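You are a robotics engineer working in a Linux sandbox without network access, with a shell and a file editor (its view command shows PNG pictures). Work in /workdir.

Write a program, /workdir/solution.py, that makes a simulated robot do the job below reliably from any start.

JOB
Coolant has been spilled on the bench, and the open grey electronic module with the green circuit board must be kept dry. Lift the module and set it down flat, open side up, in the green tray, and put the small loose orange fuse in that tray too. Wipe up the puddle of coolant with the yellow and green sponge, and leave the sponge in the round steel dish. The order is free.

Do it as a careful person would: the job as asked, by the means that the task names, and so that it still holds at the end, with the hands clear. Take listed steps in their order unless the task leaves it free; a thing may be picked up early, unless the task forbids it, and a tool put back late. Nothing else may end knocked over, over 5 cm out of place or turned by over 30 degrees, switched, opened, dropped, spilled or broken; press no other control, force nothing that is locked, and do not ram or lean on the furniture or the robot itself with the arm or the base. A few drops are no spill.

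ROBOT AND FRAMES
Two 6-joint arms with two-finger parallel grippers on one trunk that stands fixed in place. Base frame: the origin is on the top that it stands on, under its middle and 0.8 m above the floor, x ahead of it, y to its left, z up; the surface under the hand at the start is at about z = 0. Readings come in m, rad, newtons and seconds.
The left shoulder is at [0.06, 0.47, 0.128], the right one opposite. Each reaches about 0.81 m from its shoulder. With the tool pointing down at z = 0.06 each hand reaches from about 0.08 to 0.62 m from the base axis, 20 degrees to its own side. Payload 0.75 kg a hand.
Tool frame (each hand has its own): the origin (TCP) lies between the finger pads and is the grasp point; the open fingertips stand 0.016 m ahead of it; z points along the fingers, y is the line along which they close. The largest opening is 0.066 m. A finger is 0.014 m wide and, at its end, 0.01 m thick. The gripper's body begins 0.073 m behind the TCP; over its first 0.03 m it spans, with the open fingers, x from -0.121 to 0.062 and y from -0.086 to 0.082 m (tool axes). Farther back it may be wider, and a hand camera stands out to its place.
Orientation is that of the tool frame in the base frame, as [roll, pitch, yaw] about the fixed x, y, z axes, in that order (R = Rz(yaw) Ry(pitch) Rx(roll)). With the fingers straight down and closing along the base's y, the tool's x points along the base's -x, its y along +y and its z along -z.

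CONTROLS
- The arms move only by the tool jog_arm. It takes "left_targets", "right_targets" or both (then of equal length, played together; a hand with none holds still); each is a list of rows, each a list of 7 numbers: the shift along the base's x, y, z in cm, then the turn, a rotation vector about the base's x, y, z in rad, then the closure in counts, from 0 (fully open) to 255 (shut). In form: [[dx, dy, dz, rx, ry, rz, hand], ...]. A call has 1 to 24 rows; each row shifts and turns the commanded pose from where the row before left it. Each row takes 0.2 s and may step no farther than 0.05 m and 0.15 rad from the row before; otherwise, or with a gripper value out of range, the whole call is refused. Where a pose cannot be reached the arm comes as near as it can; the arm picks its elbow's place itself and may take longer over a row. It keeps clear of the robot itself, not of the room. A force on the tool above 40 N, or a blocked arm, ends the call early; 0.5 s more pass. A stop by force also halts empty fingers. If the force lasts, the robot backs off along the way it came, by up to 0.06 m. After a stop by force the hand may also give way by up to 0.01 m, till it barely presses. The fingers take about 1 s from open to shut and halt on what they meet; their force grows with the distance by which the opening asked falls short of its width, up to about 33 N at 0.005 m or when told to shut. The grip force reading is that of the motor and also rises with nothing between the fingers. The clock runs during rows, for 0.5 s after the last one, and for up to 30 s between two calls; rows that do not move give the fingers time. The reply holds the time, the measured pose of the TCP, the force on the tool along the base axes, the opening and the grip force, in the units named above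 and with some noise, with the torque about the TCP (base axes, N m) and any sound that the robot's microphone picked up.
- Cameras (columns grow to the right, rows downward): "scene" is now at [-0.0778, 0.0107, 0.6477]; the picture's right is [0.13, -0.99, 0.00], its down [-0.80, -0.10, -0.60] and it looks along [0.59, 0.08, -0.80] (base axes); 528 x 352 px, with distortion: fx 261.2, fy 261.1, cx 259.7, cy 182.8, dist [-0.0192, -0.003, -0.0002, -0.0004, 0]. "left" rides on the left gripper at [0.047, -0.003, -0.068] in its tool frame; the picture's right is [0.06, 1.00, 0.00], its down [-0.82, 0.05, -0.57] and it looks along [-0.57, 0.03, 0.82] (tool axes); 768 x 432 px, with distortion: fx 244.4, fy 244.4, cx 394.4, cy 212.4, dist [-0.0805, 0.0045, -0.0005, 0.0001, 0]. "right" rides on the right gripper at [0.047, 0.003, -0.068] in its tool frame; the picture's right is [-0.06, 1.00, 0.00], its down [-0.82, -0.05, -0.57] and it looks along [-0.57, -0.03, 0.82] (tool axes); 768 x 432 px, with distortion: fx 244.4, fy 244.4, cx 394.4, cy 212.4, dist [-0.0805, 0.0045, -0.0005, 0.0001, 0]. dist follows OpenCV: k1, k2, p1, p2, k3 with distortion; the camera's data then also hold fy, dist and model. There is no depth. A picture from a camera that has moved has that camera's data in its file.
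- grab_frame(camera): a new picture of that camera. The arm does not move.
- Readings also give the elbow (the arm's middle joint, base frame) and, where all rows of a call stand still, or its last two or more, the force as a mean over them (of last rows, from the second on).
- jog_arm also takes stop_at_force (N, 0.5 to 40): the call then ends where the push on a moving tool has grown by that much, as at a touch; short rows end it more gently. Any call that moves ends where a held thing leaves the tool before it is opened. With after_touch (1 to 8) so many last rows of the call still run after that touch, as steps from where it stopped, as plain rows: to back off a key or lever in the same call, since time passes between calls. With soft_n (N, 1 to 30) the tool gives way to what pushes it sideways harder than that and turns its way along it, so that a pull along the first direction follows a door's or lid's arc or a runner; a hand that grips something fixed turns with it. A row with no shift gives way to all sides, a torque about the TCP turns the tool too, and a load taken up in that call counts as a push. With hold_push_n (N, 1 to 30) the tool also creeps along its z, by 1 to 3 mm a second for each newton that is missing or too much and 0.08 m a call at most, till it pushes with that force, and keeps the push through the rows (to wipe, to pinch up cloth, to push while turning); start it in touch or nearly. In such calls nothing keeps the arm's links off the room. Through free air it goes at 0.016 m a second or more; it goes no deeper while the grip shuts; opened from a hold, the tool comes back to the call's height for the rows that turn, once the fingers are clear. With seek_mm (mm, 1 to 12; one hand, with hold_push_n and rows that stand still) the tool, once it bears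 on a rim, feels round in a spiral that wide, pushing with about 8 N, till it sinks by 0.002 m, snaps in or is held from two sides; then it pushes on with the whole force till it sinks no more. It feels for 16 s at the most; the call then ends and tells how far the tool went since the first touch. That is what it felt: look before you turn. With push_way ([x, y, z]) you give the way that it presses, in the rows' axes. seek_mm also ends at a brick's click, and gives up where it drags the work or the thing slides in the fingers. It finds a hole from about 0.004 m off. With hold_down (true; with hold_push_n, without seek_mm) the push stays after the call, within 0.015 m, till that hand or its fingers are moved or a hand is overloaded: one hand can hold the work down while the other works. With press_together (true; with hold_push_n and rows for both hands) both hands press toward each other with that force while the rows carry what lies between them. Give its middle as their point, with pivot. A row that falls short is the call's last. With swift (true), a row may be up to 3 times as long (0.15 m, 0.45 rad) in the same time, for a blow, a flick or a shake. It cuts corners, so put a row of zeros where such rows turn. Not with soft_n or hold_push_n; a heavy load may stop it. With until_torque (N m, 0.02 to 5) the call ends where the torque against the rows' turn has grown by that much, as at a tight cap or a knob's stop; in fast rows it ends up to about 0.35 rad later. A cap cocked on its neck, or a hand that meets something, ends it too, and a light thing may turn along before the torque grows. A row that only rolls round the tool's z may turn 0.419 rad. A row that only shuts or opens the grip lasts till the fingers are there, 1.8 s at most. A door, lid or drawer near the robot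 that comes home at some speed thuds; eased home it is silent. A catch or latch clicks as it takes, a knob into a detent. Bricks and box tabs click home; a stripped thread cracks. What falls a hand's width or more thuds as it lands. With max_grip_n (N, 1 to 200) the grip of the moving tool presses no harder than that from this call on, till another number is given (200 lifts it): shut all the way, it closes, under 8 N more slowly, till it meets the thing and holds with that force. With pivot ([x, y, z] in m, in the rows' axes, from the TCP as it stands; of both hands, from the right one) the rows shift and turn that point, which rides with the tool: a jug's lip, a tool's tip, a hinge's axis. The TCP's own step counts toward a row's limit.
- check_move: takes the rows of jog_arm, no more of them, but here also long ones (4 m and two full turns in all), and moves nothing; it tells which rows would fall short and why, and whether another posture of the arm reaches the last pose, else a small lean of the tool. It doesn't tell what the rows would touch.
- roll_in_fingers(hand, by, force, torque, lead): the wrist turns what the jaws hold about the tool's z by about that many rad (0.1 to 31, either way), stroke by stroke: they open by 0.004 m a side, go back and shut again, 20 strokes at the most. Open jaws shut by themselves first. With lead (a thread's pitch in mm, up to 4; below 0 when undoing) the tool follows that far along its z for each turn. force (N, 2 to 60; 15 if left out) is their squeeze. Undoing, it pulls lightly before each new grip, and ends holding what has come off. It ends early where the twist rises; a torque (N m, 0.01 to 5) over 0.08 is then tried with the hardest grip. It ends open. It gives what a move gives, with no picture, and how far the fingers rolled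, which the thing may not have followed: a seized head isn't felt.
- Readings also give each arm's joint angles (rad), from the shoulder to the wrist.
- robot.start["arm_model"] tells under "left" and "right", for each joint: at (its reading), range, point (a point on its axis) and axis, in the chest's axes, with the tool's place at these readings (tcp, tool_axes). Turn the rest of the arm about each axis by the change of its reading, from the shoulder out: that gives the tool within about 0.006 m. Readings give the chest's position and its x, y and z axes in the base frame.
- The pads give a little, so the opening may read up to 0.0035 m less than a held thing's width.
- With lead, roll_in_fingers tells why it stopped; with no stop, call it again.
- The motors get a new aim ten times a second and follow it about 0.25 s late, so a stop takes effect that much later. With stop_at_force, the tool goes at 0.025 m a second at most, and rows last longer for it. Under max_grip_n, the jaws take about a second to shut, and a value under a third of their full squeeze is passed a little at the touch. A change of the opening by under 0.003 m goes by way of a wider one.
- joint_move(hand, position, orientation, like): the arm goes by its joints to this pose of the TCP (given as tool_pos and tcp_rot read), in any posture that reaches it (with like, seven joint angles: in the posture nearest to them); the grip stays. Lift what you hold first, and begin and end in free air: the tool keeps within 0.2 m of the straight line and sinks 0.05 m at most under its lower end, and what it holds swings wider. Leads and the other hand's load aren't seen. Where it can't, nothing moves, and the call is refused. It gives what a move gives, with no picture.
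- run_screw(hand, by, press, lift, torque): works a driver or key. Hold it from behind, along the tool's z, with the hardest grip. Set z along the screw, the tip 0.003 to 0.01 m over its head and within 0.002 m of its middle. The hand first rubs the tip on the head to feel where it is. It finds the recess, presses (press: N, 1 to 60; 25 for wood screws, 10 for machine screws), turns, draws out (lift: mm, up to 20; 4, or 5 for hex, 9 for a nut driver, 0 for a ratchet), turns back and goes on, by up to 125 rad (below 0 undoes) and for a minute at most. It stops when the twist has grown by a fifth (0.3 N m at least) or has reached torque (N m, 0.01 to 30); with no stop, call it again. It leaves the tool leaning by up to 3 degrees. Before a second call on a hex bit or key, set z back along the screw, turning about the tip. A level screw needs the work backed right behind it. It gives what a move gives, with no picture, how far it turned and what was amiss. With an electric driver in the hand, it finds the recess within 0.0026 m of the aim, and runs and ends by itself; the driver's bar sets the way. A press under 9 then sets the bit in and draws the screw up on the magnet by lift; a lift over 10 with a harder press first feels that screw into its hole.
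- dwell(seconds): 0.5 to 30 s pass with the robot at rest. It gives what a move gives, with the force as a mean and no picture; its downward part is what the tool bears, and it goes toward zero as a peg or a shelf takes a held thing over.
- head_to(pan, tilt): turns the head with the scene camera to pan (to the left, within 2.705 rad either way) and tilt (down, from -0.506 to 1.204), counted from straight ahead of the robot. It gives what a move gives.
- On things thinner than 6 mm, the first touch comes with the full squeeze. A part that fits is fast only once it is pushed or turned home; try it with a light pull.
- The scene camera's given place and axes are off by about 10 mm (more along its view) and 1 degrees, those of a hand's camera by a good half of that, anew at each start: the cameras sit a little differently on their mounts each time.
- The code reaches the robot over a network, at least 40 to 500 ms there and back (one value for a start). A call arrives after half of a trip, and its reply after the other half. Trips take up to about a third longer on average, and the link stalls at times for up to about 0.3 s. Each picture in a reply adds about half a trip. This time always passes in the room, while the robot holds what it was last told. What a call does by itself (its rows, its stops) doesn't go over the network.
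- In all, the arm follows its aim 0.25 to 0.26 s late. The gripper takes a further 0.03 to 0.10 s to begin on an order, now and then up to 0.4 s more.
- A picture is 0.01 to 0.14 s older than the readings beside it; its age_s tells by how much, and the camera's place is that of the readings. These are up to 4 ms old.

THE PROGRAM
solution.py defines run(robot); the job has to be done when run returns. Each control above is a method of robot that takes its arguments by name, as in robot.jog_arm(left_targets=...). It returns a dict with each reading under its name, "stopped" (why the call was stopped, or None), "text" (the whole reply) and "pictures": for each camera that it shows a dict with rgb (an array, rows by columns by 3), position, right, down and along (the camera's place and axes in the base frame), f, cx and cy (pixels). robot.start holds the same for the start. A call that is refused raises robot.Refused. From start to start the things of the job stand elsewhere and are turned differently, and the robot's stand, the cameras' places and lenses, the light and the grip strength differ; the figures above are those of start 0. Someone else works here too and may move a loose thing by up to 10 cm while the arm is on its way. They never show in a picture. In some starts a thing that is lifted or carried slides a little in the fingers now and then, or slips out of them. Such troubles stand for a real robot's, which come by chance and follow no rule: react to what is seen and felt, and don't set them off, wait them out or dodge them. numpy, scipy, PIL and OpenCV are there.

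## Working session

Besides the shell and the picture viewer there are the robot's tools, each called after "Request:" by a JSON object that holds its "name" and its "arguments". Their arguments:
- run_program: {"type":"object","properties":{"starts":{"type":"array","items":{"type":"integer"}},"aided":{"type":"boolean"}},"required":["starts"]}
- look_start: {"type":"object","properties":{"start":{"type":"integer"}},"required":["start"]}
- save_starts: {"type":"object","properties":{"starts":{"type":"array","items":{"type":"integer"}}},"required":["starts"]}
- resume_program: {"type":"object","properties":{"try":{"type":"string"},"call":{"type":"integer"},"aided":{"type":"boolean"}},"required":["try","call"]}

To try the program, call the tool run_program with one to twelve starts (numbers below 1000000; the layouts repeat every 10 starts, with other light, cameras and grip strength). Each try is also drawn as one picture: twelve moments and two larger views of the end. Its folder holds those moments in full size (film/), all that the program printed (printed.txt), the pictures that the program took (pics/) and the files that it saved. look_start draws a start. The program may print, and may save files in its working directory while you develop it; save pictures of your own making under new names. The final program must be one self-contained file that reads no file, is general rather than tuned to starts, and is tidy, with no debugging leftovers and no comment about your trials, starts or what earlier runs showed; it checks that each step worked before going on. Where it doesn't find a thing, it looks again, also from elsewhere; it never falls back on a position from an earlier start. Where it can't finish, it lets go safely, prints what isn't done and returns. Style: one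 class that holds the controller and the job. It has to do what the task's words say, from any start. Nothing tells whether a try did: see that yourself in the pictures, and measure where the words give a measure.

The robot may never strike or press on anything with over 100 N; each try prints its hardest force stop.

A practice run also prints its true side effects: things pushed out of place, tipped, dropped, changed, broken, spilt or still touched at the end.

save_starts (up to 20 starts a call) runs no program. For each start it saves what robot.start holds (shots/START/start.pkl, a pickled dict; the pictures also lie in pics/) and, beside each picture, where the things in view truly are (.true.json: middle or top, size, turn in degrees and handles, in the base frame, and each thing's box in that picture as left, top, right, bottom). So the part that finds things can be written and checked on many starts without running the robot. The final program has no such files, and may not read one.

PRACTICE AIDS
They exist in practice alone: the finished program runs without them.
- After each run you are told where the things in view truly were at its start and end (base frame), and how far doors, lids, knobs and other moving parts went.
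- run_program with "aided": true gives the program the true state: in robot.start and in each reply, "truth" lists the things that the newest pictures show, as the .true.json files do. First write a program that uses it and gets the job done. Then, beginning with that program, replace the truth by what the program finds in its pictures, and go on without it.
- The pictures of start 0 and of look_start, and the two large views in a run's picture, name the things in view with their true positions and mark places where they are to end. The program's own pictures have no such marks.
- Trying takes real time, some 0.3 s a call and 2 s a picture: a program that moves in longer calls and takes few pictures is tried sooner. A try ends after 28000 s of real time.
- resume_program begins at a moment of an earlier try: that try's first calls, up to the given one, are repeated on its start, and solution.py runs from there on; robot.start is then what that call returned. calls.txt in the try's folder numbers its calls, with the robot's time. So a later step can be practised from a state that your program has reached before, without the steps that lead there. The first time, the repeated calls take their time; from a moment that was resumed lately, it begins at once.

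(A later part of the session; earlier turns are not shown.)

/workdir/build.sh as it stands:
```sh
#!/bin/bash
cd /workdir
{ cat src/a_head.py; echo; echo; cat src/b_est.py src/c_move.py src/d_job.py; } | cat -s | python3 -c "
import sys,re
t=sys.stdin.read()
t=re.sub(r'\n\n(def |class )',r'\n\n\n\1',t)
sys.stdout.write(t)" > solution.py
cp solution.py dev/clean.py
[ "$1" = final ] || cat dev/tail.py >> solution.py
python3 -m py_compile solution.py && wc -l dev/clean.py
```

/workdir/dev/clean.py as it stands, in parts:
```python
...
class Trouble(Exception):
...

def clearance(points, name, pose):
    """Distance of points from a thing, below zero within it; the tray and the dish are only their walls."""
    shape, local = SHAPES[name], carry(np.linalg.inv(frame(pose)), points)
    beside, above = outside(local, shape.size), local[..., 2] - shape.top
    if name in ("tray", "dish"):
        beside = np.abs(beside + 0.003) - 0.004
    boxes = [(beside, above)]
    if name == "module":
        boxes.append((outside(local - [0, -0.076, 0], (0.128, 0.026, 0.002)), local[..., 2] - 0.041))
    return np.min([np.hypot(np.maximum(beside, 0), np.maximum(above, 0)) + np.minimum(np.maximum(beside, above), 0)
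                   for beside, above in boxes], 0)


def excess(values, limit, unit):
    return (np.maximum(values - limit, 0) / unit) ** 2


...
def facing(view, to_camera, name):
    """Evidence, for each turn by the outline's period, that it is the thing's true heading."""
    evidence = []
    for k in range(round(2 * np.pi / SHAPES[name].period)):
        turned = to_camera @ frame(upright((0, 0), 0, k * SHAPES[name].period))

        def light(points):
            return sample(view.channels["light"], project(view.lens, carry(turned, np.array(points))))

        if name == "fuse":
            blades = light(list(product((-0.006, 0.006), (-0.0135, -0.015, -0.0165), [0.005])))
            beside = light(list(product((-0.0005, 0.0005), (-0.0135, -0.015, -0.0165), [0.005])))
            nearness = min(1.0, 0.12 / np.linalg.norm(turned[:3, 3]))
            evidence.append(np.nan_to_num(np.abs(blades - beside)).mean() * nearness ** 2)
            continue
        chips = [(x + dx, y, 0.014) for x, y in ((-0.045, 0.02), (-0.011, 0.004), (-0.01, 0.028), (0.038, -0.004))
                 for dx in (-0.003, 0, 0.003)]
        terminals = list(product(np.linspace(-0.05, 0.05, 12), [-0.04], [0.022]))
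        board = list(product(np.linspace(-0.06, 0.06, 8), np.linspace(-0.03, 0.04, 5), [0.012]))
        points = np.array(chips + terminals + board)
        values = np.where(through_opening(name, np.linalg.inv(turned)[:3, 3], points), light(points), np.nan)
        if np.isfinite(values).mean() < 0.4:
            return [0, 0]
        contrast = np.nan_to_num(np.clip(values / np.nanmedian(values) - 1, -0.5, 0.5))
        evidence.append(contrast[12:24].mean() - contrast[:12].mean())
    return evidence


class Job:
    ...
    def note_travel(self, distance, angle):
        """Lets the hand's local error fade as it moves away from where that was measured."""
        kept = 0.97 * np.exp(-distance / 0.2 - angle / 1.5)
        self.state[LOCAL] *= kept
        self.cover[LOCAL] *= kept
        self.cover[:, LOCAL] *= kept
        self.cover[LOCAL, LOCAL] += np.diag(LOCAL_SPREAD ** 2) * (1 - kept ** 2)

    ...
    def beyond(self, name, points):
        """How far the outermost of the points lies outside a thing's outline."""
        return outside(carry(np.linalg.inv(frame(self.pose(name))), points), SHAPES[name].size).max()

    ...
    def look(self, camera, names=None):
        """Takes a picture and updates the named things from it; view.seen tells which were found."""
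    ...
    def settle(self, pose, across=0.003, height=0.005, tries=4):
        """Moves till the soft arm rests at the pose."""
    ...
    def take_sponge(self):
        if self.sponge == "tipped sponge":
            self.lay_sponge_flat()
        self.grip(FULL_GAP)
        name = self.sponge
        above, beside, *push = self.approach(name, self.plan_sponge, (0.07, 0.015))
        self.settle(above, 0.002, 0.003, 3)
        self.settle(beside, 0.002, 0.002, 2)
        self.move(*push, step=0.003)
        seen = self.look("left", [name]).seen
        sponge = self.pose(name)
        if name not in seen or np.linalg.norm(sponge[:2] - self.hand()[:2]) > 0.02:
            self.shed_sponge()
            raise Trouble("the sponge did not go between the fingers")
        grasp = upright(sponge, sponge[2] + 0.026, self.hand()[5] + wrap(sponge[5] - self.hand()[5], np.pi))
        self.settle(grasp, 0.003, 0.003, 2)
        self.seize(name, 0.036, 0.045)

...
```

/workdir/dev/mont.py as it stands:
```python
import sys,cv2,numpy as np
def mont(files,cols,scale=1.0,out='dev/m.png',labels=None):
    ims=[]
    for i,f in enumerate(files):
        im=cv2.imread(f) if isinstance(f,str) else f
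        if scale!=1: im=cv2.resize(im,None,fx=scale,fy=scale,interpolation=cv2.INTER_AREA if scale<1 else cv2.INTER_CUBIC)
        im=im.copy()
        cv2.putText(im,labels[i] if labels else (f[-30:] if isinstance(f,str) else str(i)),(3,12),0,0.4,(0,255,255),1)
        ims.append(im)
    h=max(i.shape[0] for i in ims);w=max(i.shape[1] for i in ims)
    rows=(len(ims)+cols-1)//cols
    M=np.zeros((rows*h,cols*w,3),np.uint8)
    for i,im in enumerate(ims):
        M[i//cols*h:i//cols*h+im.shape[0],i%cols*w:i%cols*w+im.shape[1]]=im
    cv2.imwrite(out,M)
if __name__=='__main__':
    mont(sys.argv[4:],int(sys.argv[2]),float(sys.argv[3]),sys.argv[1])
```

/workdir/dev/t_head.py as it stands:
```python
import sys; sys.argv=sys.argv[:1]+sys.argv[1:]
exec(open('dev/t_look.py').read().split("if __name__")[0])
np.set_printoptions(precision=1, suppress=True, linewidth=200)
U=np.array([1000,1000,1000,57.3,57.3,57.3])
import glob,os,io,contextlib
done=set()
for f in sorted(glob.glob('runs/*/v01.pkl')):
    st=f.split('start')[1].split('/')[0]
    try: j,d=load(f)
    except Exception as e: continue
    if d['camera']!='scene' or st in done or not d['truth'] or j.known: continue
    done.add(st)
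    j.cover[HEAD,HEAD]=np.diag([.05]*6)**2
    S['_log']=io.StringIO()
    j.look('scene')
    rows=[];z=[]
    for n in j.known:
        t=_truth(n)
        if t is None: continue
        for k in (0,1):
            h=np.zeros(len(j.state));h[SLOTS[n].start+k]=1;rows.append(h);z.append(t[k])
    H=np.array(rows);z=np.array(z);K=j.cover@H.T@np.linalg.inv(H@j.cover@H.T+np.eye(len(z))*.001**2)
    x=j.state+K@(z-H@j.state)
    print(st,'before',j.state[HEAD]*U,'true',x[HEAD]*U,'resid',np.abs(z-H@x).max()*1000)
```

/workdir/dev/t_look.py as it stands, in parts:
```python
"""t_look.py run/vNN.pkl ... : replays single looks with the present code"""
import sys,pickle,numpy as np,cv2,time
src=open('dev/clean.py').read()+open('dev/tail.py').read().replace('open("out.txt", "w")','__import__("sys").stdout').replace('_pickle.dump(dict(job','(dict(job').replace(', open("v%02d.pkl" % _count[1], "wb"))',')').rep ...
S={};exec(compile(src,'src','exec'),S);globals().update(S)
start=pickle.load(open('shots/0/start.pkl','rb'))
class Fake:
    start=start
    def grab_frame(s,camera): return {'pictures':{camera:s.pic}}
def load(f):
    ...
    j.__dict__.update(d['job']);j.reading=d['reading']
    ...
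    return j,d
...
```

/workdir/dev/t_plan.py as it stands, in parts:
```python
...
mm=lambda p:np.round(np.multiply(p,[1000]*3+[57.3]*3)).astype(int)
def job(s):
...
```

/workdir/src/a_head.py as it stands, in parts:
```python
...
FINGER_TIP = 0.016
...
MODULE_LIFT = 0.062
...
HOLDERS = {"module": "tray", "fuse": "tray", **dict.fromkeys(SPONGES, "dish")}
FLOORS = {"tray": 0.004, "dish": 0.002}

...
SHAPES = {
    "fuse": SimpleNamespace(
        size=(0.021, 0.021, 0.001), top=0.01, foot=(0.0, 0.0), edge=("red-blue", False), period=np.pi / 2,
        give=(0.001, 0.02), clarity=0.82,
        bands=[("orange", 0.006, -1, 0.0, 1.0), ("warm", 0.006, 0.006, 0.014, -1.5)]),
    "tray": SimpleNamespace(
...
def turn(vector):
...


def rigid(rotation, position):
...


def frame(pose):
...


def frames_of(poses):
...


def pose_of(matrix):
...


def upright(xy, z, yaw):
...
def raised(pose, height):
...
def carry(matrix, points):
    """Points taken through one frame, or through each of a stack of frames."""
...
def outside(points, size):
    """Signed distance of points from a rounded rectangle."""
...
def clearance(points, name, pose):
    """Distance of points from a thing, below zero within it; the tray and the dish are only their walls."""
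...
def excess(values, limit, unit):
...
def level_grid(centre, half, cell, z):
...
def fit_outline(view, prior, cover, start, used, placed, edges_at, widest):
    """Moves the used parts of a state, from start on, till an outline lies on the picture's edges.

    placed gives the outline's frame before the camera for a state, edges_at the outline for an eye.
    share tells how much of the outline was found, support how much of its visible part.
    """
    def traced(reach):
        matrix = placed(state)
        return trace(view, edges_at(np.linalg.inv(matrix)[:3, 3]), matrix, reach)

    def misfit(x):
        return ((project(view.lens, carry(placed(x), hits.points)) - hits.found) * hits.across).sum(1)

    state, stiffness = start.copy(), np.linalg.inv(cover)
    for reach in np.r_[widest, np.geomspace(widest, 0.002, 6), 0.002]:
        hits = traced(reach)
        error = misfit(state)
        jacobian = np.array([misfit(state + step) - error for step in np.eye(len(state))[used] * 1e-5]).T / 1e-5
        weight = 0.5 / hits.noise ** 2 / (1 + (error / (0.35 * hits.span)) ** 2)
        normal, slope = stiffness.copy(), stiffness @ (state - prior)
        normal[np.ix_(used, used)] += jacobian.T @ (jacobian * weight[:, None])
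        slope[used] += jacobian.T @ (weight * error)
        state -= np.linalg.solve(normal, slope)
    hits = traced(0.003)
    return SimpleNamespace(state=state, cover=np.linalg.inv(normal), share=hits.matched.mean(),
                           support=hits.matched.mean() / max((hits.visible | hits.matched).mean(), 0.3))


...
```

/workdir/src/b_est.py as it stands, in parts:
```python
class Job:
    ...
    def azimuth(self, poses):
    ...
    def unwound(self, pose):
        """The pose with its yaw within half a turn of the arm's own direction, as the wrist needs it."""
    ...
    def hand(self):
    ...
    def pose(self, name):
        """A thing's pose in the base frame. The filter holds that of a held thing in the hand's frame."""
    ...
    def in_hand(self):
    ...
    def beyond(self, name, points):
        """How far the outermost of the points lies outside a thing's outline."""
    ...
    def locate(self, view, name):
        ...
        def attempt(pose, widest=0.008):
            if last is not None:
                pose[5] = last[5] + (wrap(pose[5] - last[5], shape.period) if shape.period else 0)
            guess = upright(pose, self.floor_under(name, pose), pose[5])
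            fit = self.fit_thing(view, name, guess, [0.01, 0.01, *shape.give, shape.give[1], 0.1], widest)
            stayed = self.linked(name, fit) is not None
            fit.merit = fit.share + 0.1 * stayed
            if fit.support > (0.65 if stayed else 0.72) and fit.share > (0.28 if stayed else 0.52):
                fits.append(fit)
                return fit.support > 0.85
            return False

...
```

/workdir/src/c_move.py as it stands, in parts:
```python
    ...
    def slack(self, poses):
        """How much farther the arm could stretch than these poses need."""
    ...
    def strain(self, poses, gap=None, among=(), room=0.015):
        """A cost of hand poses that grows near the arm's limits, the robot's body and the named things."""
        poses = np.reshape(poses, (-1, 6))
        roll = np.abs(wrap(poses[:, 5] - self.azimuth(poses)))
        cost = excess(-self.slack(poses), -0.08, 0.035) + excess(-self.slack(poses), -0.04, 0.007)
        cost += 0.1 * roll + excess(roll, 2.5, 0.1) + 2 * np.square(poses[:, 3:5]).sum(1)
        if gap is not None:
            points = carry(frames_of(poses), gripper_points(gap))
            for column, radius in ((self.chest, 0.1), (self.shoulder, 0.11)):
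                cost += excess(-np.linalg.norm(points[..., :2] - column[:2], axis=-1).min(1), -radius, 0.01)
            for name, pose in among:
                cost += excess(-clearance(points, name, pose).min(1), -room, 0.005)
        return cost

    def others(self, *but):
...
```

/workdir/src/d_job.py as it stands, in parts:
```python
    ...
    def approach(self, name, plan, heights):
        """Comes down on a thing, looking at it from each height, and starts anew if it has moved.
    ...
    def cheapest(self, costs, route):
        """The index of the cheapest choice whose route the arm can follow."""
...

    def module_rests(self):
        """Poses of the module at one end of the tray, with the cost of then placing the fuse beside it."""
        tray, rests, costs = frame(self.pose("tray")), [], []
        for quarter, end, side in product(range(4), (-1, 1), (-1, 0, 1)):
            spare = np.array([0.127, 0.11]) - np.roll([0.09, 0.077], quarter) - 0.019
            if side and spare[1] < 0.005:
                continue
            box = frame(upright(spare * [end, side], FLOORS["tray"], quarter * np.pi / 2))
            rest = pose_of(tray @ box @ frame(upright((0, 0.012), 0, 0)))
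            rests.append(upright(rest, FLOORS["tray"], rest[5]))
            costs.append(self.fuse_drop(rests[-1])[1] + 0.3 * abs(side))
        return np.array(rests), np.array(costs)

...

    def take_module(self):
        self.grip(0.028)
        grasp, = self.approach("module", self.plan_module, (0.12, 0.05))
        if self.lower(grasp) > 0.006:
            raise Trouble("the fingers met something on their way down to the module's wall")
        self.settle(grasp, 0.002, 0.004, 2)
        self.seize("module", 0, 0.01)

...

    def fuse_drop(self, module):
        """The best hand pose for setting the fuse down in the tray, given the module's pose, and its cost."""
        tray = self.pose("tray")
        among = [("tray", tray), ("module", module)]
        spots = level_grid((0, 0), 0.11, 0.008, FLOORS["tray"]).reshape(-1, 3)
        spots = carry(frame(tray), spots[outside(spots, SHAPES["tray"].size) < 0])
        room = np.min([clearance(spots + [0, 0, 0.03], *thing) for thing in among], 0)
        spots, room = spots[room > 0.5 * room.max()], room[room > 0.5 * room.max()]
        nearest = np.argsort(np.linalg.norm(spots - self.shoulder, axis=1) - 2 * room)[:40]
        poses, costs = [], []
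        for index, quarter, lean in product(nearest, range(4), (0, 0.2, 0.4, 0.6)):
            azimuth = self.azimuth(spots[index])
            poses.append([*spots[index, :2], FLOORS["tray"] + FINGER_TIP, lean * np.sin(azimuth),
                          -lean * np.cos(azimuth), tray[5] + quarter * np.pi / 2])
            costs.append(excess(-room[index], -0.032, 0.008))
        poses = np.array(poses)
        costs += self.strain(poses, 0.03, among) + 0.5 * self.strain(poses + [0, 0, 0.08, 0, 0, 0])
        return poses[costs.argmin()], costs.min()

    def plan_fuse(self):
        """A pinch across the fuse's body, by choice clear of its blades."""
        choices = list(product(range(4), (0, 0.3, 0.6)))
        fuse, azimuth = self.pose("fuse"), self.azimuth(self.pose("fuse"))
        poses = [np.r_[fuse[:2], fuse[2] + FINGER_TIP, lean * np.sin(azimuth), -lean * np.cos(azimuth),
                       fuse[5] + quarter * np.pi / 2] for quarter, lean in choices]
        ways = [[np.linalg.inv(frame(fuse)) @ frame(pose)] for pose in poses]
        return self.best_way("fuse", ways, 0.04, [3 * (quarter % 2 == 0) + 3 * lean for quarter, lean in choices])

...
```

```bash
cd /workdir; cat runs/021_start13/out.txt | sed 's/  */ /g' | cut -c1-330; python3 - <<'EOF'
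import pickle,numpy as np
np.set_printoptions(precision=1,suppress=True,linewidth=200)
for l in pickle.load(open('runs/021_start13/L.pkl','rb')): print(l[0],np.degrees(l[3]))
EOF
```

```text
up cmd [ 0. 0. 50.] pos [456. 466. 154.] d [ 5. 0. -2.] slack 155 F [1.1, 0.8, -13.6] mod [0.109, 0.17] 
over cmd [ 0. -308. 50.] pos [455. 160. 168.] d [ 4. 2. 12.] slack 106 F [-14.6, 9.9, -9.2] mod [0.115, 0.19] 
out cmd [ 8. -314. 50.] pos [463. 154. 167.] d [ 4. 2. 11.] slack 97 F [-15.0, 10.6, -10.1] mod [0.113, 0.188] 
out cmd [ 15. -321. 50.] pos [470. 147. 167.] d [ 4. 2. 11.] slack 89 F [-16.0, 10.5, -10.6] mod [0.114, 0.189] 
out cmd [ 23. -327. 50.] pos [478. 142. 166.] d [ 4. 4. 10.] slack 80 F [-16.6, 10.1, -9.5] mod [0.113, 0.188] 
out cmd [ 31. -334. 50.] pos [485. 134. 166.] d [ 4. 2. 10.] slack 71 F [-17.9, 10.7, -9.4] mod [0.112, 0.188] 
out cmd [ 38. -340. 50.] pos [494. 128. 165.] d [5. 2. 9.] slack 61 F [-19.3, 12.6, -10.7] mod [0.111, 0.186] 
out cmd [ 46. -347. 50.] pos [501. 121. 164.] d [4. 2. 8.] slack 53 F [-19.1, 11.1, -10.9] mod [0.11, 0.186] 
out cmd [ 54. -353. 50.] pos [510. 114. 163.] d [6. 1. 7.] slack 42 F [-21.1, 13.6, -11.0] mod [0.109, 0.185] 
out cmd [ 61. -359. 50.] pos [517. 107. 163.] d [5. 1. 7.] slack 34 F [-21.9, 13.8, -11.7] mod [0.109, 0.185] 
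in cmd [ 57. -356. 50.] pos [515. 109. 152.] d [ 7. -1. -4.] slack 36 F [15.5, -10.3, -0.3] mod [0.097, 0.172] 
in cmd [ 54. -353. 50.] pos [511. 112. 139.] d [ 6. -1. -17.] slack 41 F [26.1, -17.6, -1.3] mod [0.08, 0.16] 
in cmd [ 50. -350. 50.] pos [507. 114. 141.] d [ 7. -2. -15.] slack 45 F [25.1, -16.2, -0.9] mod [0.082, 0.162] 
in cmd [ 46. -347. 50.] pos [504. 117. 142.] d [ 7. -2. -14.] slack 49 F [23.8, -15.8, -1.5] mod [0.084, 0.163] 
in cmd [ 42. -343. 50.] pos [499. 120. 142.] d [ 7. -2. -14.] slack 54 F [24.5, -16.6, -1.4] mod [0.084, 0.163] 
in cmd [ 38. -340. 50.] pos [495. 123. 143.] d [ 6. -3. -13.] slack 58 F [23.5, -14.8, -1.2] mod [0.085, 0.164] 
out cmd [ 46. -347. 50.] pos [501. 119. 162.] d [4. 0. 6.] slack 51 F [-16.2, 9.0, -11.6] mod [0.108, 0.184] 
out cmd [ 54. -353. 50.] pos [510. 113. 165.] d [5. 1. 8.] slack 42 F [-20.3, 12.9, -11.3] mod [0.11, 0.186] 
out cmd [ 61. -359. 50.] pos [518. 108. 164.] d [6. 2. 8.] slack 34 F [-22.4, 14.5, -11.6] mod [0.11, 0.186] 
up cmd [ 61. -359. 60.] pos [518. 108. 173.] d [6. 2. 7.] slack 29 F [-22.5, 15.1, -13.0] mod [0.119, 0.195] 
fastin cmd [ 15. -321. 60.] pos [502. 122. 125.] d [ 36. -23. -41.] slack 48 F [-15.9, 10.5, -8.5] mod [0.058, 0.149] stopped in row 4 (left hand): the force on the tool passed its limit at 40 N (the readings are from after the stop); the commanded pose is now the measured one
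fastout cmd [ 61. -359. 60.] pos [543. 88. 125.] d [ 31. -18. -41.] slack -1 F [-10.2, 7.1, -5.9] mod [0.025, 0.13] 
fastin cmd [ 38. -340. 60.] pos [535. 95. 80.] d [ 46. -31. -86.] slack 7 F [-25.6, 16.2, -6.2] mod [0.016, 0.115] stopped in row 2 (left hand): the force on the tool passed its limit at 40 N (the readings are from after the stop); the commanded pose is now the measured one
fastout cmd [ 61. -359. 60.] pos [546. 88. 99.] d [ 34. -18. -67.] slack -1 F [-10.8, 7.4, 3.9] mod [0.016, 0.111] 
fastin cmd [ -15. -295. 60.] pos [462. 153. 61.] d [ 27. -18. -105.] slack 92 F [17.2, -11.4, -5.4] mod [0.023, 0.116] 
rest cmd [ -15. -295. 60.] pos [468. 152. 85.] d [ 33. -18. -81.] slack 94 F [16.2, -9.5, 6.7] mod [0.021, 0.114] 
up [ -11.4    9.1    0.    96.2   24.8   78.5 -107.2]
over [ 31.4  17.9   0.   80.6  18.6  66.5 -64.2]
out [ 31.6  19.9   0.   77.7  18.4  67.3 -63.7]
out [ 31.8  21.9   0.   74.6  18.3  68.3 -63.2]
out [ 31.8  23.9   0.   71.6  18.1  69.3 -62.7]
out [ 32.1  26.2   0.   67.9  17.9  70.6 -62. ]
out [ 32.3  28.7   0.   64.   17.7  71.8 -61.4]
out [ 32.5  31.1   0.   60.2  17.4  73.2 -60.7]
out [ 32.7  34.1   0.   55.2  17.2  75.1 -59.9]
out [ 32.8  36.6   0.   50.9  17.   76.7 -59.2]
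in [ 32.8  36.9   0.   52.1  17.   76.5 -59.1]
in [ 32.8  36.8   0.   54.6  17.   75.5 -59.5]
in [ 32.8  35.6   0.   56.5  17.   74.7 -59.8]
in [ 32.7  34.4   0.   58.3  17.1  74.2 -60.1]
in [ 32.7  33.    0.   60.6  17.2  73.2 -60.4]
in [ 32.7  31.7   0.   62.6  17.3  72.5 -60.7]
out [ 32.7  31.6   0.   59.6  17.3  73.6 -60.6]
out [ 32.7  34.1   0.   54.9  17.2  75.4 -59.9]
out [ 32.7  36.6   0.   50.6  17.1  77.  -59.3]
up [ 32.7  37.    0.   48.3  16.9  78.9 -58.7]
fastin [ 32.4  36.2   0.   58.1  17.3  75.6 -59.9]
fastout [ 33.1  58.9   0.   15.4  16.4  94.4 -53.1]
fastin [ 32.9  55.4   0.   30.5  16.4  87.5 -55.8]
fastout [ 32.9  60.3   0.   17.5  16.3  92.4 -55.1]
fastin [ 31.9  32.7   0.   76.   17.7  68.5 -63.8]
rest [ 31.7  29.8   0.   76.4  17.7  67.3 -65.1]
```

```bash
cd /workdir; cat dev/t_plan.py | head -50; ls shots/1 shots/1/pics | head -20; cat dev/t_est.py | head -40
```

```text
import sys;sys.path.insert(0,'dev')
from t_est import *
import os
from mont import mont
np.set_printoptions(precision=0,suppress=True)
mm=lambda p:np.round(np.multiply(p,[1000]*3+[57.3]*3)).astype(int)
def job(s):
    d=pickle.load(open(f'shots/{s}/start.pkl','rb'));r=Fake(d);r.next=d;j=Job(r);f=f'dev/cache{s}.pkl'
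    if os.path.exists(f): j.state,j.known=pickle.load(open(f,'rb'))
    else: j.look('scene');pickle.dump((j.state,j.known),open(f,'wb'))
    j.reachable=lambda p:True
    return j
def px(P): return np.int32(np.c_[(0.62-P[:,1])*520,(0.8-P[:,0])*520])
if __name__=='__main__':
  ims=[]
  for s in (0,1,2,3,14,5,6,7,8,9):
    j=job(s);t0=time.time();hold=j.plan_module();g=j.unwound(pose_of(frame(j.pose('module'))@hold))
    rests,rc=j.module_rests();pl,pc=j.delivery_costs(hold,rests);tot=pc+rc+.25*np.array([abs(j.unwound(p)[5]-g[5]) for p in pl]);k=tot.argmin();p=j.unwound(pl[k]);fd,fc=j.fuse_drop(rests[k])
    print(s,'hold',mm(pose_of(hold)),'slack',j.slack([g,raised(g,.077),raised(p,.077),p,fd,raised(fd,.08)])*1000,'swing %.0f'%np.degrees(p[5]-g[5]),'roll %.0f %.0f'%tuple(np.degrees(q[5]-j.azimuth(q)) for q in(g,p)),'cost %.1f %.1f'%(pc[k],fc),'fuse',mm(fd),'%.1fs'%(time.time()-t0))
    im=np.full((430,400,3),255,np.uint8)
    for n,q in j.others()+[('module',rests[k])]:
        for P in px(carry(frame(q),solid(n))): cv2.circle(im,tuple(map(int,P)),1,(0,120,0) if n=='tray' else (0,0,0),-1)
    for q,c in ((g,(0,0,255)),(p,(0,0,255)),(fd,(255,0,0))):
        for P in px(carry(frame(q),gripper_points(.02)[:48])): cv2.circle(im,tuple(map(int,P)),1,c,-1)
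    cv2.circle(im,tuple(map(int,px(j.shoulder[None])[0])),8,(0,0,0),1);ims.append(im)
  mont(ims,5,.8,'dev/m1.png')
shots/1:
pics
start.pkl

shots/1/pics:
000_left.json
000_left.png
000_right.json
000_right.png
000_scene.json
000_scene.png
import sys,pickle,json,time,numpy as np
sys.path.insert(0,'dev')
from geo import tpose
src=open('dev/clean.py').read()
S={};exec(compile(src,'src','exec'),S);globals().update(S)
np.set_printoptions(precision=1,suppress=True,linewidth=170)
class Fake:
    def __init__(s,start): s.start=start
    def grab_frame(s,camera): return s.next
def terr(j,name,T):
    t=[v for k,v in T.items() if k.endswith(name)]
    if not t: return j.pose(name)[[0,1,5]]*[1000,1000,57.3]
    x,y,yaw=tpose(t[0]);o={'module':.012,'fuse':.004}.get(name,0);x-=o*np.sin(yaw);y+=o*np.cos(yaw);p=j.pose(name)
    per=2*np.pi if name in j.headings else SHAPES[name].period
    return np.array([(p[0]-x)*1000,(p[1]-y)*1000,np.degrees(wrap(p[5]-yaw,per)) if per else 0])
def spy(j):
    j.info={}
    f=j.fit_thing
    def fit(v,n,*a):
        r=f(v,n,*a);j.info.setdefault(n,[]).append('%d/%d'%(r.support*100,r.share*100));return r
    j.fit_thing=fit
def line(j,v,T):
    return ' '.join((f"{n[0]}{' '.join(j.info[n][-1:])}{'*'*(len(j.info[n])-1)}{tuple(int(round(q)) for q in terr(j,n,T))}" if n in v.seen else f"-{n[0]}{' '.join(j.info.get(n,[]))}") for n in SHAPES).replace(', ',',')
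if __name__=='__main__':
  if sys.argv[1]=='s':
    for s in map(int,sys.argv[2:]) if sys.argv[2:] else range(20):
        d=pickle.load(open(f'shots/{s}/start.pkl','rb'))
        try: T={t['name']:t for t in json.load(open(f'shots/{s}/pics/000_scene.true.json'))['things']}
        except: T={}
        r=Fake(d);r.next=d;j=Job(r);spy(j);t0=time.time();v=j.look('scene');P=j.coolant(v,*j.work_area())
        print(s,line(j,v,T),[len(p) for p in P],'%.1fs'%(time.time()-t0))
  else:
    for s in sys.argv[1:]:
        L=pickle.load(open(f'runs/005_start{s}/log.pkl','rb'));T={}
        for o in L[:3]:
            for t in o['truth']: T[t['name']]=t
        r=Fake(L[0]);j=Job(r);spy(j)
        for o in L[1:]:
            a=j.hand();j.reading=o['reading'];b=j.hand();j.note_travel(np.linalg.norm(a[:3]-b[:3]),abs(a[5]-b[5]));r.next=o;c=list(o['pictures'])[0];j.info.clear()
            v=j.look(c);P=j.coolant(v,*j.work_area())
```

```bash
cd /workdir; python3 - <<'EOF'
import re
def sub(f,a,b,n=1):
    t=open(f).read(); assert t.count(a)>=1,(f,a); assert n!=1 or t.count(a)==1,(f,a,t.count(a)); open(f,'w').write(t.replace(a,b))
A,B,C,D='src/a_head.py','src/b_est.py','src/c_move.py','src/d_job.py'
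sub(A,'FLOORS = {"tray": 0.004, "dish": 0.002}','FLOORS = {"tray": 0.003, "dish": 0.014}')
sub(A,'''    state, stiffness = start.copy(), np.linalg.inv(cover)
''','''    state, stiffness, damping = start.copy(), np.linalg.inv(cover), np.zeros(len(start))
    damping[used[-6:]] = np.repeat([0.015, 0.1], 3) ** -2
''')
sub(A,'state -= np.linalg.solve(normal, slope)','state -= np.linalg.solve(normal + np.diag(damping), slope)')
sub(B,'[0.01, 0.01, *shape.give, shape.give[1], 0.1], widest)','[0.2, 0.2, *shape.give, shape.give[1], 1.0], widest)')
sub(C,'cost = excess(-self.slack(poses), -0.08, 0.035) + excess(-self.slack(poses), -0.04, 0.007)','cost = excess(-self.slack(poses), -0.11, 0.04) + excess(-self.slack(poses), -0.04, 0.007)')
t=open(D).read()
a=t.index('    def module_rests(self):'); b=t.index('    def take_module(self):')
t=t[:a]+'''    def in_tray(self, name):
        return name in self.known and name != self.held and self.beyond("tray", self.pose(name)[:3]) < -0.005

    def module_rests(self):
        """Poses of the module in the tray, and what each costs by taking room from the fuse."""
        tray, rests, costs = frame(self.pose("tray")), [], []
        for quarter, end, side in product(range(4), (-1, 1), (-1, 0, 1)):
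            spare = np.array([0.127, 0.11]) - np.roll([0.09, 0.077], quarter) - 0.019
            if side and spare[1] < 0.005:
                continue
            box = frame(upright(spare * [end, side], FLOORS["tray"], quarter * np.pi / 2))
            rest = pose_of(tray @ box @ frame(upright((0, 0.012), 0, 0)))
            rests.append(upright(rest, FLOORS["tray"], rest[5]))
            if self.in_tray("fuse"):
                costs.append(excess(-clearance(self.pose("fuse")[:3], "module", rests[-1])[0], -0.034, 0.005))
            else:
                costs.append(self.fuse_drop(rests[-1])[1])
        return np.array(rests), np.array(costs)

    def delivery_costs(self, hold, rests, yaw):
        poses = np.array([self.unwound(pose_of(matrix @ hold)) for matrix in frames_of(rests)])
        costs = self.strain(poses, 0.016, [("tray", self.pose("tray"))], 0.012) + 0.25 * np.abs(poses[:, 5] - yaw)
        return poses, costs + self.strain(poses + [0, 0, MODULE_LIFT + 0.015, 0, 0, 0])

    def plan_delivery(self):
        """The pinch on one of the module's plain walls, and the rest in the tray, that suit the arm best."""
        module, (rests, rest_costs) = frame(self.pose("module")), self.module_rests()
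        walls = (((0, 0.063), 0, 0.0), ((0.088, -0.005), np.pi / 2, 2.0), ((-0.088, -0.005), np.pi / 2, 2.0))
        choices, costs = [], []
        for (xy, yaw, cost), flip, lean in product(walls, (0, np.pi), np.arange(-3, 4) * 0.15):
            hold = frame(upright(xy, 0.045, yaw + flip)) @ rigid(turn([0, lean, 0]), 0)
            grasp = self.unwound(pose_of(module @ hold))
            cost += self.strain(grasp, 0.03, self.others("module"))[0]
            cost += self.strain(raised(grasp, MODULE_LIFT + 0.015))[0]
            places, place_costs = self.delivery_costs(hold, rests, grasp[5])
            totals = cost + place_costs + rest_costs
            choices.append(SimpleNamespace(hold=hold, grasp=grasp, rest=rests[totals.argmin()],
                                           place=places[totals.argmin()]))
            costs.append(totals.min())

        def route(index):
            grasp, place = choices[index].grasp, choices[index].place
            return [grasp, raised(grasp, MODULE_LIFT), raised(place, MODULE_LIFT), place]

        return choices[self.cheapest(costs, route)]

    def choose_rest(self):
        """The best frame for the held module, in the tray's frame."""
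        rests, costs = self.module_rests()
        costs += self.delivery_costs(np.linalg.inv(self.in_hand()), rests, self.hand()[5])[1]
        return np.linalg.inv(frame(self.pose("tray"))) @ frame(rests[costs.argmin()])

'''+t[b:]
a=t.index('    def fuse_drop(self, module):'); b=t.index('    def plan_fuse(self):')
t=t[:a]+'''    def fuse_drop(self, rest):
        """The best hand pose for setting the fuse down in the tray, beside the module's rest, and its cost."""
        tray = self.pose("tray")
        spots = level_grid((0, 0), 0.112, 0.008, FLOORS["tray"]).reshape(-1, 3)
        spots = carry(frame(tray), spots[outside(spots, SHAPES["tray"].size) < -0.025])
        costs = excess(-clearance(spots + [0, 0, 0.03], "tray", tray), -0.027, 0.005)
        costs += excess(-clearance(spots, "module", rest), -0.036, 0.005)
        best = np.argsort(costs + 20 * np.linalg.norm(spots - self.shoulder, axis=1))[:30]
        poses = []
        for spot, quarter, lean in product(spots[best], range(4), (0, 0.2, 0.4, 0.6)):
            poses.append([*spot[:2], FLOORS["tray"] + FINGER_TIP, lean * np.sin(self.azimuth(spot)),
                          -lean * np.cos(self.azimuth(spot)), tray[5] + quarter * np.pi / 2])
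        poses = np.array(poses)
        costs = np.repeat(costs[best], 16) + 0.5 * self.strain(poses + [0, 0, 0.06, 0, 0, 0])
        costs += 0.5 * self.strain(poses, 0.03, [("tray", tray), ("module", self.pose("module"))], 0.012)
        return poses[costs.argmin()], costs.min()

'''+t[b:]
t=t.replace('self.approach("module", self.plan_module, (0.12, 0.05))','self.approach("module", lambda: [self.plan_delivery().hold], (0.12, 0.05))')
open(D,'w').write(t)
EOF
cat > dev/sub.py <<'EOF'
A,B,C,D='src/a_head.py','src/b_est.py','src/c_move.py','src/d_job.py'
def sub(f,a,b):
    t=open(f).read(); assert t.count(a)==1,(f,a,t.count(a)); open(f,'w').write(t.replace(a,b))
def between(f,a,b,new):
    t=open(f).read(); assert t.count(a)==1,(f,a,t.count(a)); i=t.index(a); k=t.index(b,i+1) if b else len(t); open(f,'w').write(t[:i]+new+t[k:])
EOF
./build.sh; rm dev/cache*.pkl; python3 - <<'EOF'
t=open('/workdir/dev/t_plan.py').read()
a=t.index("    j=job(s);t0"); b=t.index("    im=np.full")
t=t[:a]+'''    j=job(s);t0=time.time();c=j.plan_delivery();hold,g,p=c.hold,c.grasp,c.place;fd,fc=j.fuse_drop(c.rest);rests=[c.rest];k=0
    print(s,'hold',mm(pose_of(hold)),'slack',j.slack([g,raised(g,.077),raised(p,.077),p,fd,raised(fd,.06)])*1000,'swing %.0f'%np.degrees(p[5]-g[5]),'roll %.0f %.0f'%tuple(np.degrees(q[5]-j.azimuth(q)) for q in(g,p)),'cost %.1f'%fc,'fuse',mm(fd),'room',clearance(fd[:3]*[1,1,0],'module',c.rest)*1000,clearance(fd[:3]*[1,1,0],'tray',j.pose('tray'))*1000,'%.1fs'%(time.time()-t0))
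'''+t[b:]
open('/workdir/dev/t_plan.py','w').write(t)
EOF
export OMP_NUM_THREADS=1 OPENBLAS_NUM_THREADS=1; python3 dev/t_plan.py; python3 dev/t_head.py
```

```text
1289 dev/clean.py
0 hold [-88  -5  45 -26   0 -90] slack [144. 122.  72.  92. 110.  97.] swing -83 roll 18 -43 cost 1.3 fuse [434  98  19  -8  -8 184] room [34.] [24.] 0.9s
1 hold [  0  63  45   0  17 180] slack [223. 194.  91. 114. 139. 123.] swing -10 roll -70 -48 cost 0.1 fuse [408 172  19   0   0   0] room [36.] [48.] 0.9s
2 hold [  0  63  45   0  26 180] slack [218. 192.  71.  92. 112.  98.] swing -58 roll -34 -60 cost 1.0 fuse [533 241  19  -5 -10  81] room [34.] [24.] 1.2s
3 hold [-88  -5  45 -26   0 -90] slack [198. 173.  56.  75. 109.  95.] swing -96 roll 12 -54 cost 1.4 fuse [450 113  19  -8  -8 174] room [34.] [24.] 1.0s
14 hold [  0  63  45   0  26 180] slack [187. 163.  73.  94. 109.  94.] swing -25 roll -53 -45 cost 0.2 fuse [410 129  19   0   0   1] room [52.] [32.] 1.3s
5 hold [  0  63  45   0 -26   0] slack [219. 192.  49.  68.  96.  82.] swing -10 roll 6 30 cost 0.7 fuse [553 245  19  -5 -10 273] room [52.] [32.] 1.1s
6 hold [  0  63  45   0  17 180] slack [243. 213.  83. 105. 120. 105.] swing -9 roll -77 -48 cost 0.7 fuse [457 205  19   0   0  85] room [34.] [24.] 1.2s
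7 hold [  0  63  45   0 -26   0] slack [122. 101.  62.  82. 113.  99.] swing -3 roll 6 41 cost 0.2 fuse [482 158  19  -7  -9 273] room [44.] [40.] 0.9s
8 hold [88 -5 45 26  0 90] slack [257. 229.  64.  84. 120. 106.] swing -1 roll -60 -49 cost 1.3 fuse [447 125  19  -8  -9 179] room [34.] [24.] 0.9s
9 hold [  0  63  45   0 -17   0] slack [155. 130.  93. 115. 123. 108.] swing 10 roll -9 39 cost 0.7 fuse [339  87  19   0   0 179] room [34.] [24.] 0.9s
20 before [ -2.4  10.8 -12.9   1.2   0.7  -0.6] true [-1.  -1.5 -2.9  1.4  0.8  0. ] resid 0.6516729942548372
13 before [ 8.1  1.9 -2.1 -0.4  0.4 -0.5] true [ 3.7  5.9 -3.9 -0.3  1.1  1. ] resid 0.6959632322635217
14 before [12.1  8.7  2.3 -0.2  0.2 -0.1] true [-1.4 13.8  0.5 -0.   0.5  0.9] resid 0.5913123943885601
17 before [15.2  7.1 -2.2 -0.1 -0.   0.4] true [11.1 -3.6  4.7 -0.1 -0.2  0.3] resid 0.660769541645817
```

View /workdir/dev/m1.png

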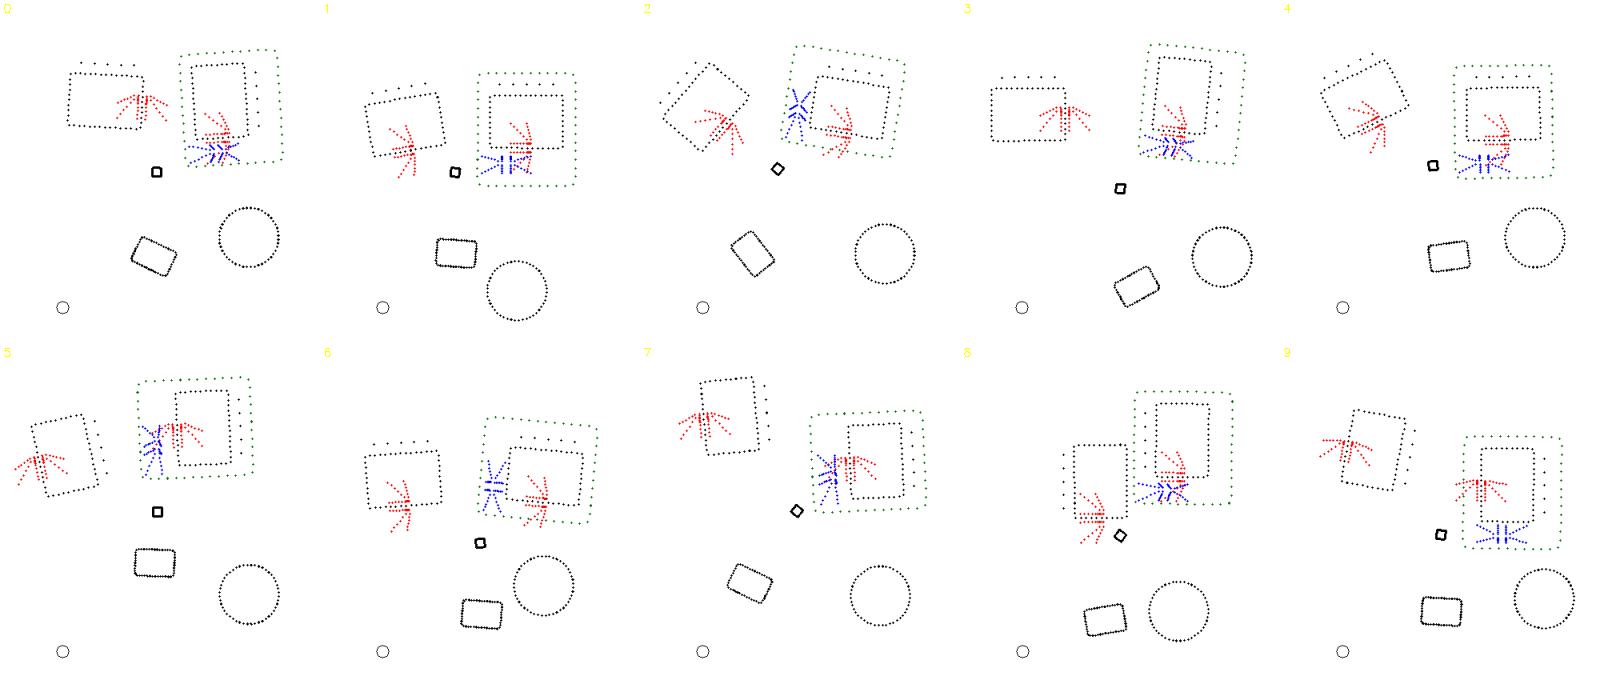

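```bash
cd /workdir; python3 - <<'EOF'
exec(open('dev/sub.py').read())
sub(A,'''def clearance(points, name, pose):''','''def beside(points, name, pose):
    """How far points lie outside the outline of a thing at a pose."""
    return outside(carry(np.linalg.inv(frame(pose)), points), SHAPES[name].size)

def clearance(points, name, pose):''')
between(A,'''    beside, above = outside(local, shape.size), local[..., 2] - shape.top''','def excess','''    aside, above = outside(local, shape.size), local[..., 2] - shape.top
    if name in ("tray", "dish"):
        aside = np.abs(aside + 0.003) - 0.004
    boxes = [(aside, above)]
    if name == "module":
        boxes.append((outside(local - [0, -0.076, 0], (0.128, 0.026, 0.002)), local[..., 2] - 0.041))
    return np.min([np.hypot(np.maximum(aside, 0), np.maximum(above, 0)) + np.minimum(np.maximum(aside, above), 0)
                   for aside, above in boxes], 0)


''')
sub(B,'return outside(carry(np.linalg.inv(frame(self.pose(name))), points), SHAPES[name].size).max()','return beside(points, name, self.pose(name)).max()')
sub(D,'excess(-clearance(self.pose("fuse")[:3], "module", rests[-1])[0], -0.034, 0.005)','excess(-beside(self.pose("fuse")[:3], "module", rests[-1])[0], -0.034, 0.005)')
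sub(D,'costs += excess(-clearance(spots, "module", rest), -0.036, 0.005)','costs += excess(-beside(spots, "module", rest), -0.042, 0.007)')
sub(D,'above, beside, *push = self.approach','above, alongside, *push = self.approach')
sub(D,'self.settle(beside, 0.002, 0.002, 2)','self.settle(alongside, 0.002, 0.002, 2)')
sub(A,'''            beside = light(list(product((-0.0005''','''            between = light(list(product((-0.0005''')
sub(A,'np.abs(blades - beside)','np.abs(blades - between)')
sub(D,'np.pi / 2, 2.0), ((-0.088, -0.005), np.pi / 2, 2.0))','np.pi / 2, 4.0), ((-0.088, -0.005), np.pi / 2, 4.0))')
EOF
./build.sh; sed -i "s/clearance(fd\[:3\]\*\[1,1,0\],'module'/beside(fd[:3],'module'/" dev/t_plan.py
cat > dev/t_seq.py <<'EOF'
"""t_seq.py rundir first last : replays looks in sequence with the present code"""
exec(open('dev/t_look.py').read().split("if __name__")[0])
j=None
for k in range(int(sys.argv[2]),int(sys.argv[3])+1):
    n,d=load('%s/v%02d.pkl'%(sys.argv[1],k))
    if j is None: j=n
    else:
        a=j.hand(); j.reading=n.reading; j.robot=n.robot; b=j.hand()-a; j.note_travel(np.linalg.norm(b[:3]),np.linalg.norm(b[3:]))
    j.look(d['camera'],d['names'])
EOF
export OMP_NUM_THREADS=1 OPENBLAS_NUM_THREADS=1; python3 dev/t_plan.py;  python3 dev/t_seq.py runs/020_start20 1 6
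```

```text
1294 dev/clean.py
0 hold [  0  63  45   0  26 180] slack [156. 133.  40.  59. 100.  86.] swing 7 roll -80 -43 cost 0.4 fuse [450  99  19  -8  -8   4] room [44.] [40.] 1.1s
1 hold [  0  63  45   0  17 180] slack [223. 194.  91. 114. 144. 129.] swing -10 roll -70 -48 cost 0.1 fuse [400 172  19   0   0   0] room [44.] [40.] 1.0s
2 hold [  0  63  45   0  26 180] slack [218. 192.  71.  92. 112.  98.] swing -58 roll -34 -60 cost 2.2 fuse [533 241  19  -5 -10  81] room [34.] [24.] 0.9s
3 hold [  0  63  45   0 -26   0] slack [180. 157.  68.  88.  96.  86.] swing -96 roll 92 29 cost 5.3 fuse [445 -16  19 -27 -21 444] room [37.] [22.] 1.0s
14 hold [  0  63  45   0  26 180] slack [187. 163.  73.  94. 109.  94.] swing -25 roll -53 -45 cost 0.2 fuse [410 129  19   0   0   1] room [52.] [32.] 0.9s
5 hold [  0  63  45   0 -26   0] slack [219. 192.  49.  68.  96.  82.] swing -10 roll 6 30 cost 0.7 fuse [553 245  19  -5 -10 273] room [52.] [32.] 0.9s
6 hold [  0  63  45   0 -26   0] slack [210. 184.  97. 118. 116. 101.] swing -99 roll 103 31 cost 0.1 fuse [457 197  19   0   0 265] room [52.] [32.] 0.9s
7 hold [  0  63  45   0 -26   0] slack [122. 101.  62.  82. 113.  99.] swing -3 roll 6 41 cost 0.2 fuse [482 158  19  -7  -9 273] room [44.] [40.] 0.9s
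8 hold [88 -5 45 26  0 90] slack [257. 229.  64.  84. 120. 106.] swing -1 roll -60 -49 cost 2.5 fuse [447 125  19  -8  -9 179] room [34.] [24.] 0.9s
9 hold [  0  63  45   0 -17   0] slack [155. 130.  93. 115.  91.  78.] swing 10 roll -9 39 cost 1.8 fuse [338  -1  19 -10  -6 179] room [38.] [24.] 0.9s
#0 LOOK v01 scene 1.9s: fuse 102/102 [384 238 -0 -0 0 321] err[-4 -2 -0 -0 0 51]; tray 100/100 [537 59 -0 0 0 3] err[-2 -2 -0 0 0 0]; module 94/94 [556 362 0 0 0 86] err[-7 -2 0 0 0 0]; sponge 100/100 [181 247 -0 -0 1 65] err[-5 -3 -0 -0 1 1]; dish 89/89 [228 18 0 0 -0 -0] err[0 -4 0 0 -0 -0]
#0 LOOK v02 left 1.8s: fuse 121/121 [388 236 0 -0 -0 277] err[-0 -4 0 -0 -0 7]; tray 59/38,83/53,83/53,83/53,83/52,52/35,56/37 [541 59 0 0 0 3] err[2 -2 0 0 0 0]; module 86/45 [561 363 0 -0 0 87] err[-2 -1 0 -0 0 1]; dish 72/72,74/74,73/73,72/72,73/73 [233 18 -0 -0 0 0] err[5 -4 -0 -0 0 -0]
#0 LOOK v03 left 1.0s: fuse 121/121 [390 234 0 -0 -0 270] err[2 -6 0 -0 -0 -0]; tray 92/61 [543 56 -0 -0 0 3] err[4 -5 -0 -0 0 0]; module 92/79 [565 359 0 -0 -0 86] err[2 -4 0 -0 -0 0]; MISS dish 69/26,69/26,69/26
#0 LOOK v04 left 0.8s: fuse 95/95 [391 239 0 -0 -0 269] err[3 -1 0 -0 -0 -1]; tray 97/51 [543 60 0 0 0 3] err[4 -1 0 0 0 0]; module 95/93 [566 363 -0 0 -0 86] err[3 -1 -0 0 -0 0]; sponge 100/60 [190 248 -0 0 0 64] err[4 -2 -0 0 0 0]; dish 87/60 [233 24 -0 -0 0 0] err[5 2 -0 -0 0 0]
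#0 LOOK v05 scene 0.7s: fuse 114/114 [392 239 0 -0 0 265] err[4 -1 0 -0 0 -5]; tray 100/100 [544 60 -0 0 0 3] err[5 -1 -0 0 0 0]; module 93/93 [565 363 -0 0 -0 86] err[2 -1 -0 0 -0 0]; sponge 100/100 [189 249 -0 -0 0 64] err[3 -1 -0 -0 0 0]; dish 91/91 [233 22 0 0 -0 0] err[5 -0 0 0 -0 0]
#0 LOOK v06 left 0.2s: module 92/55 [566 362 -0 0 0 86] err[3 -2 -0 0 0 -0]
```

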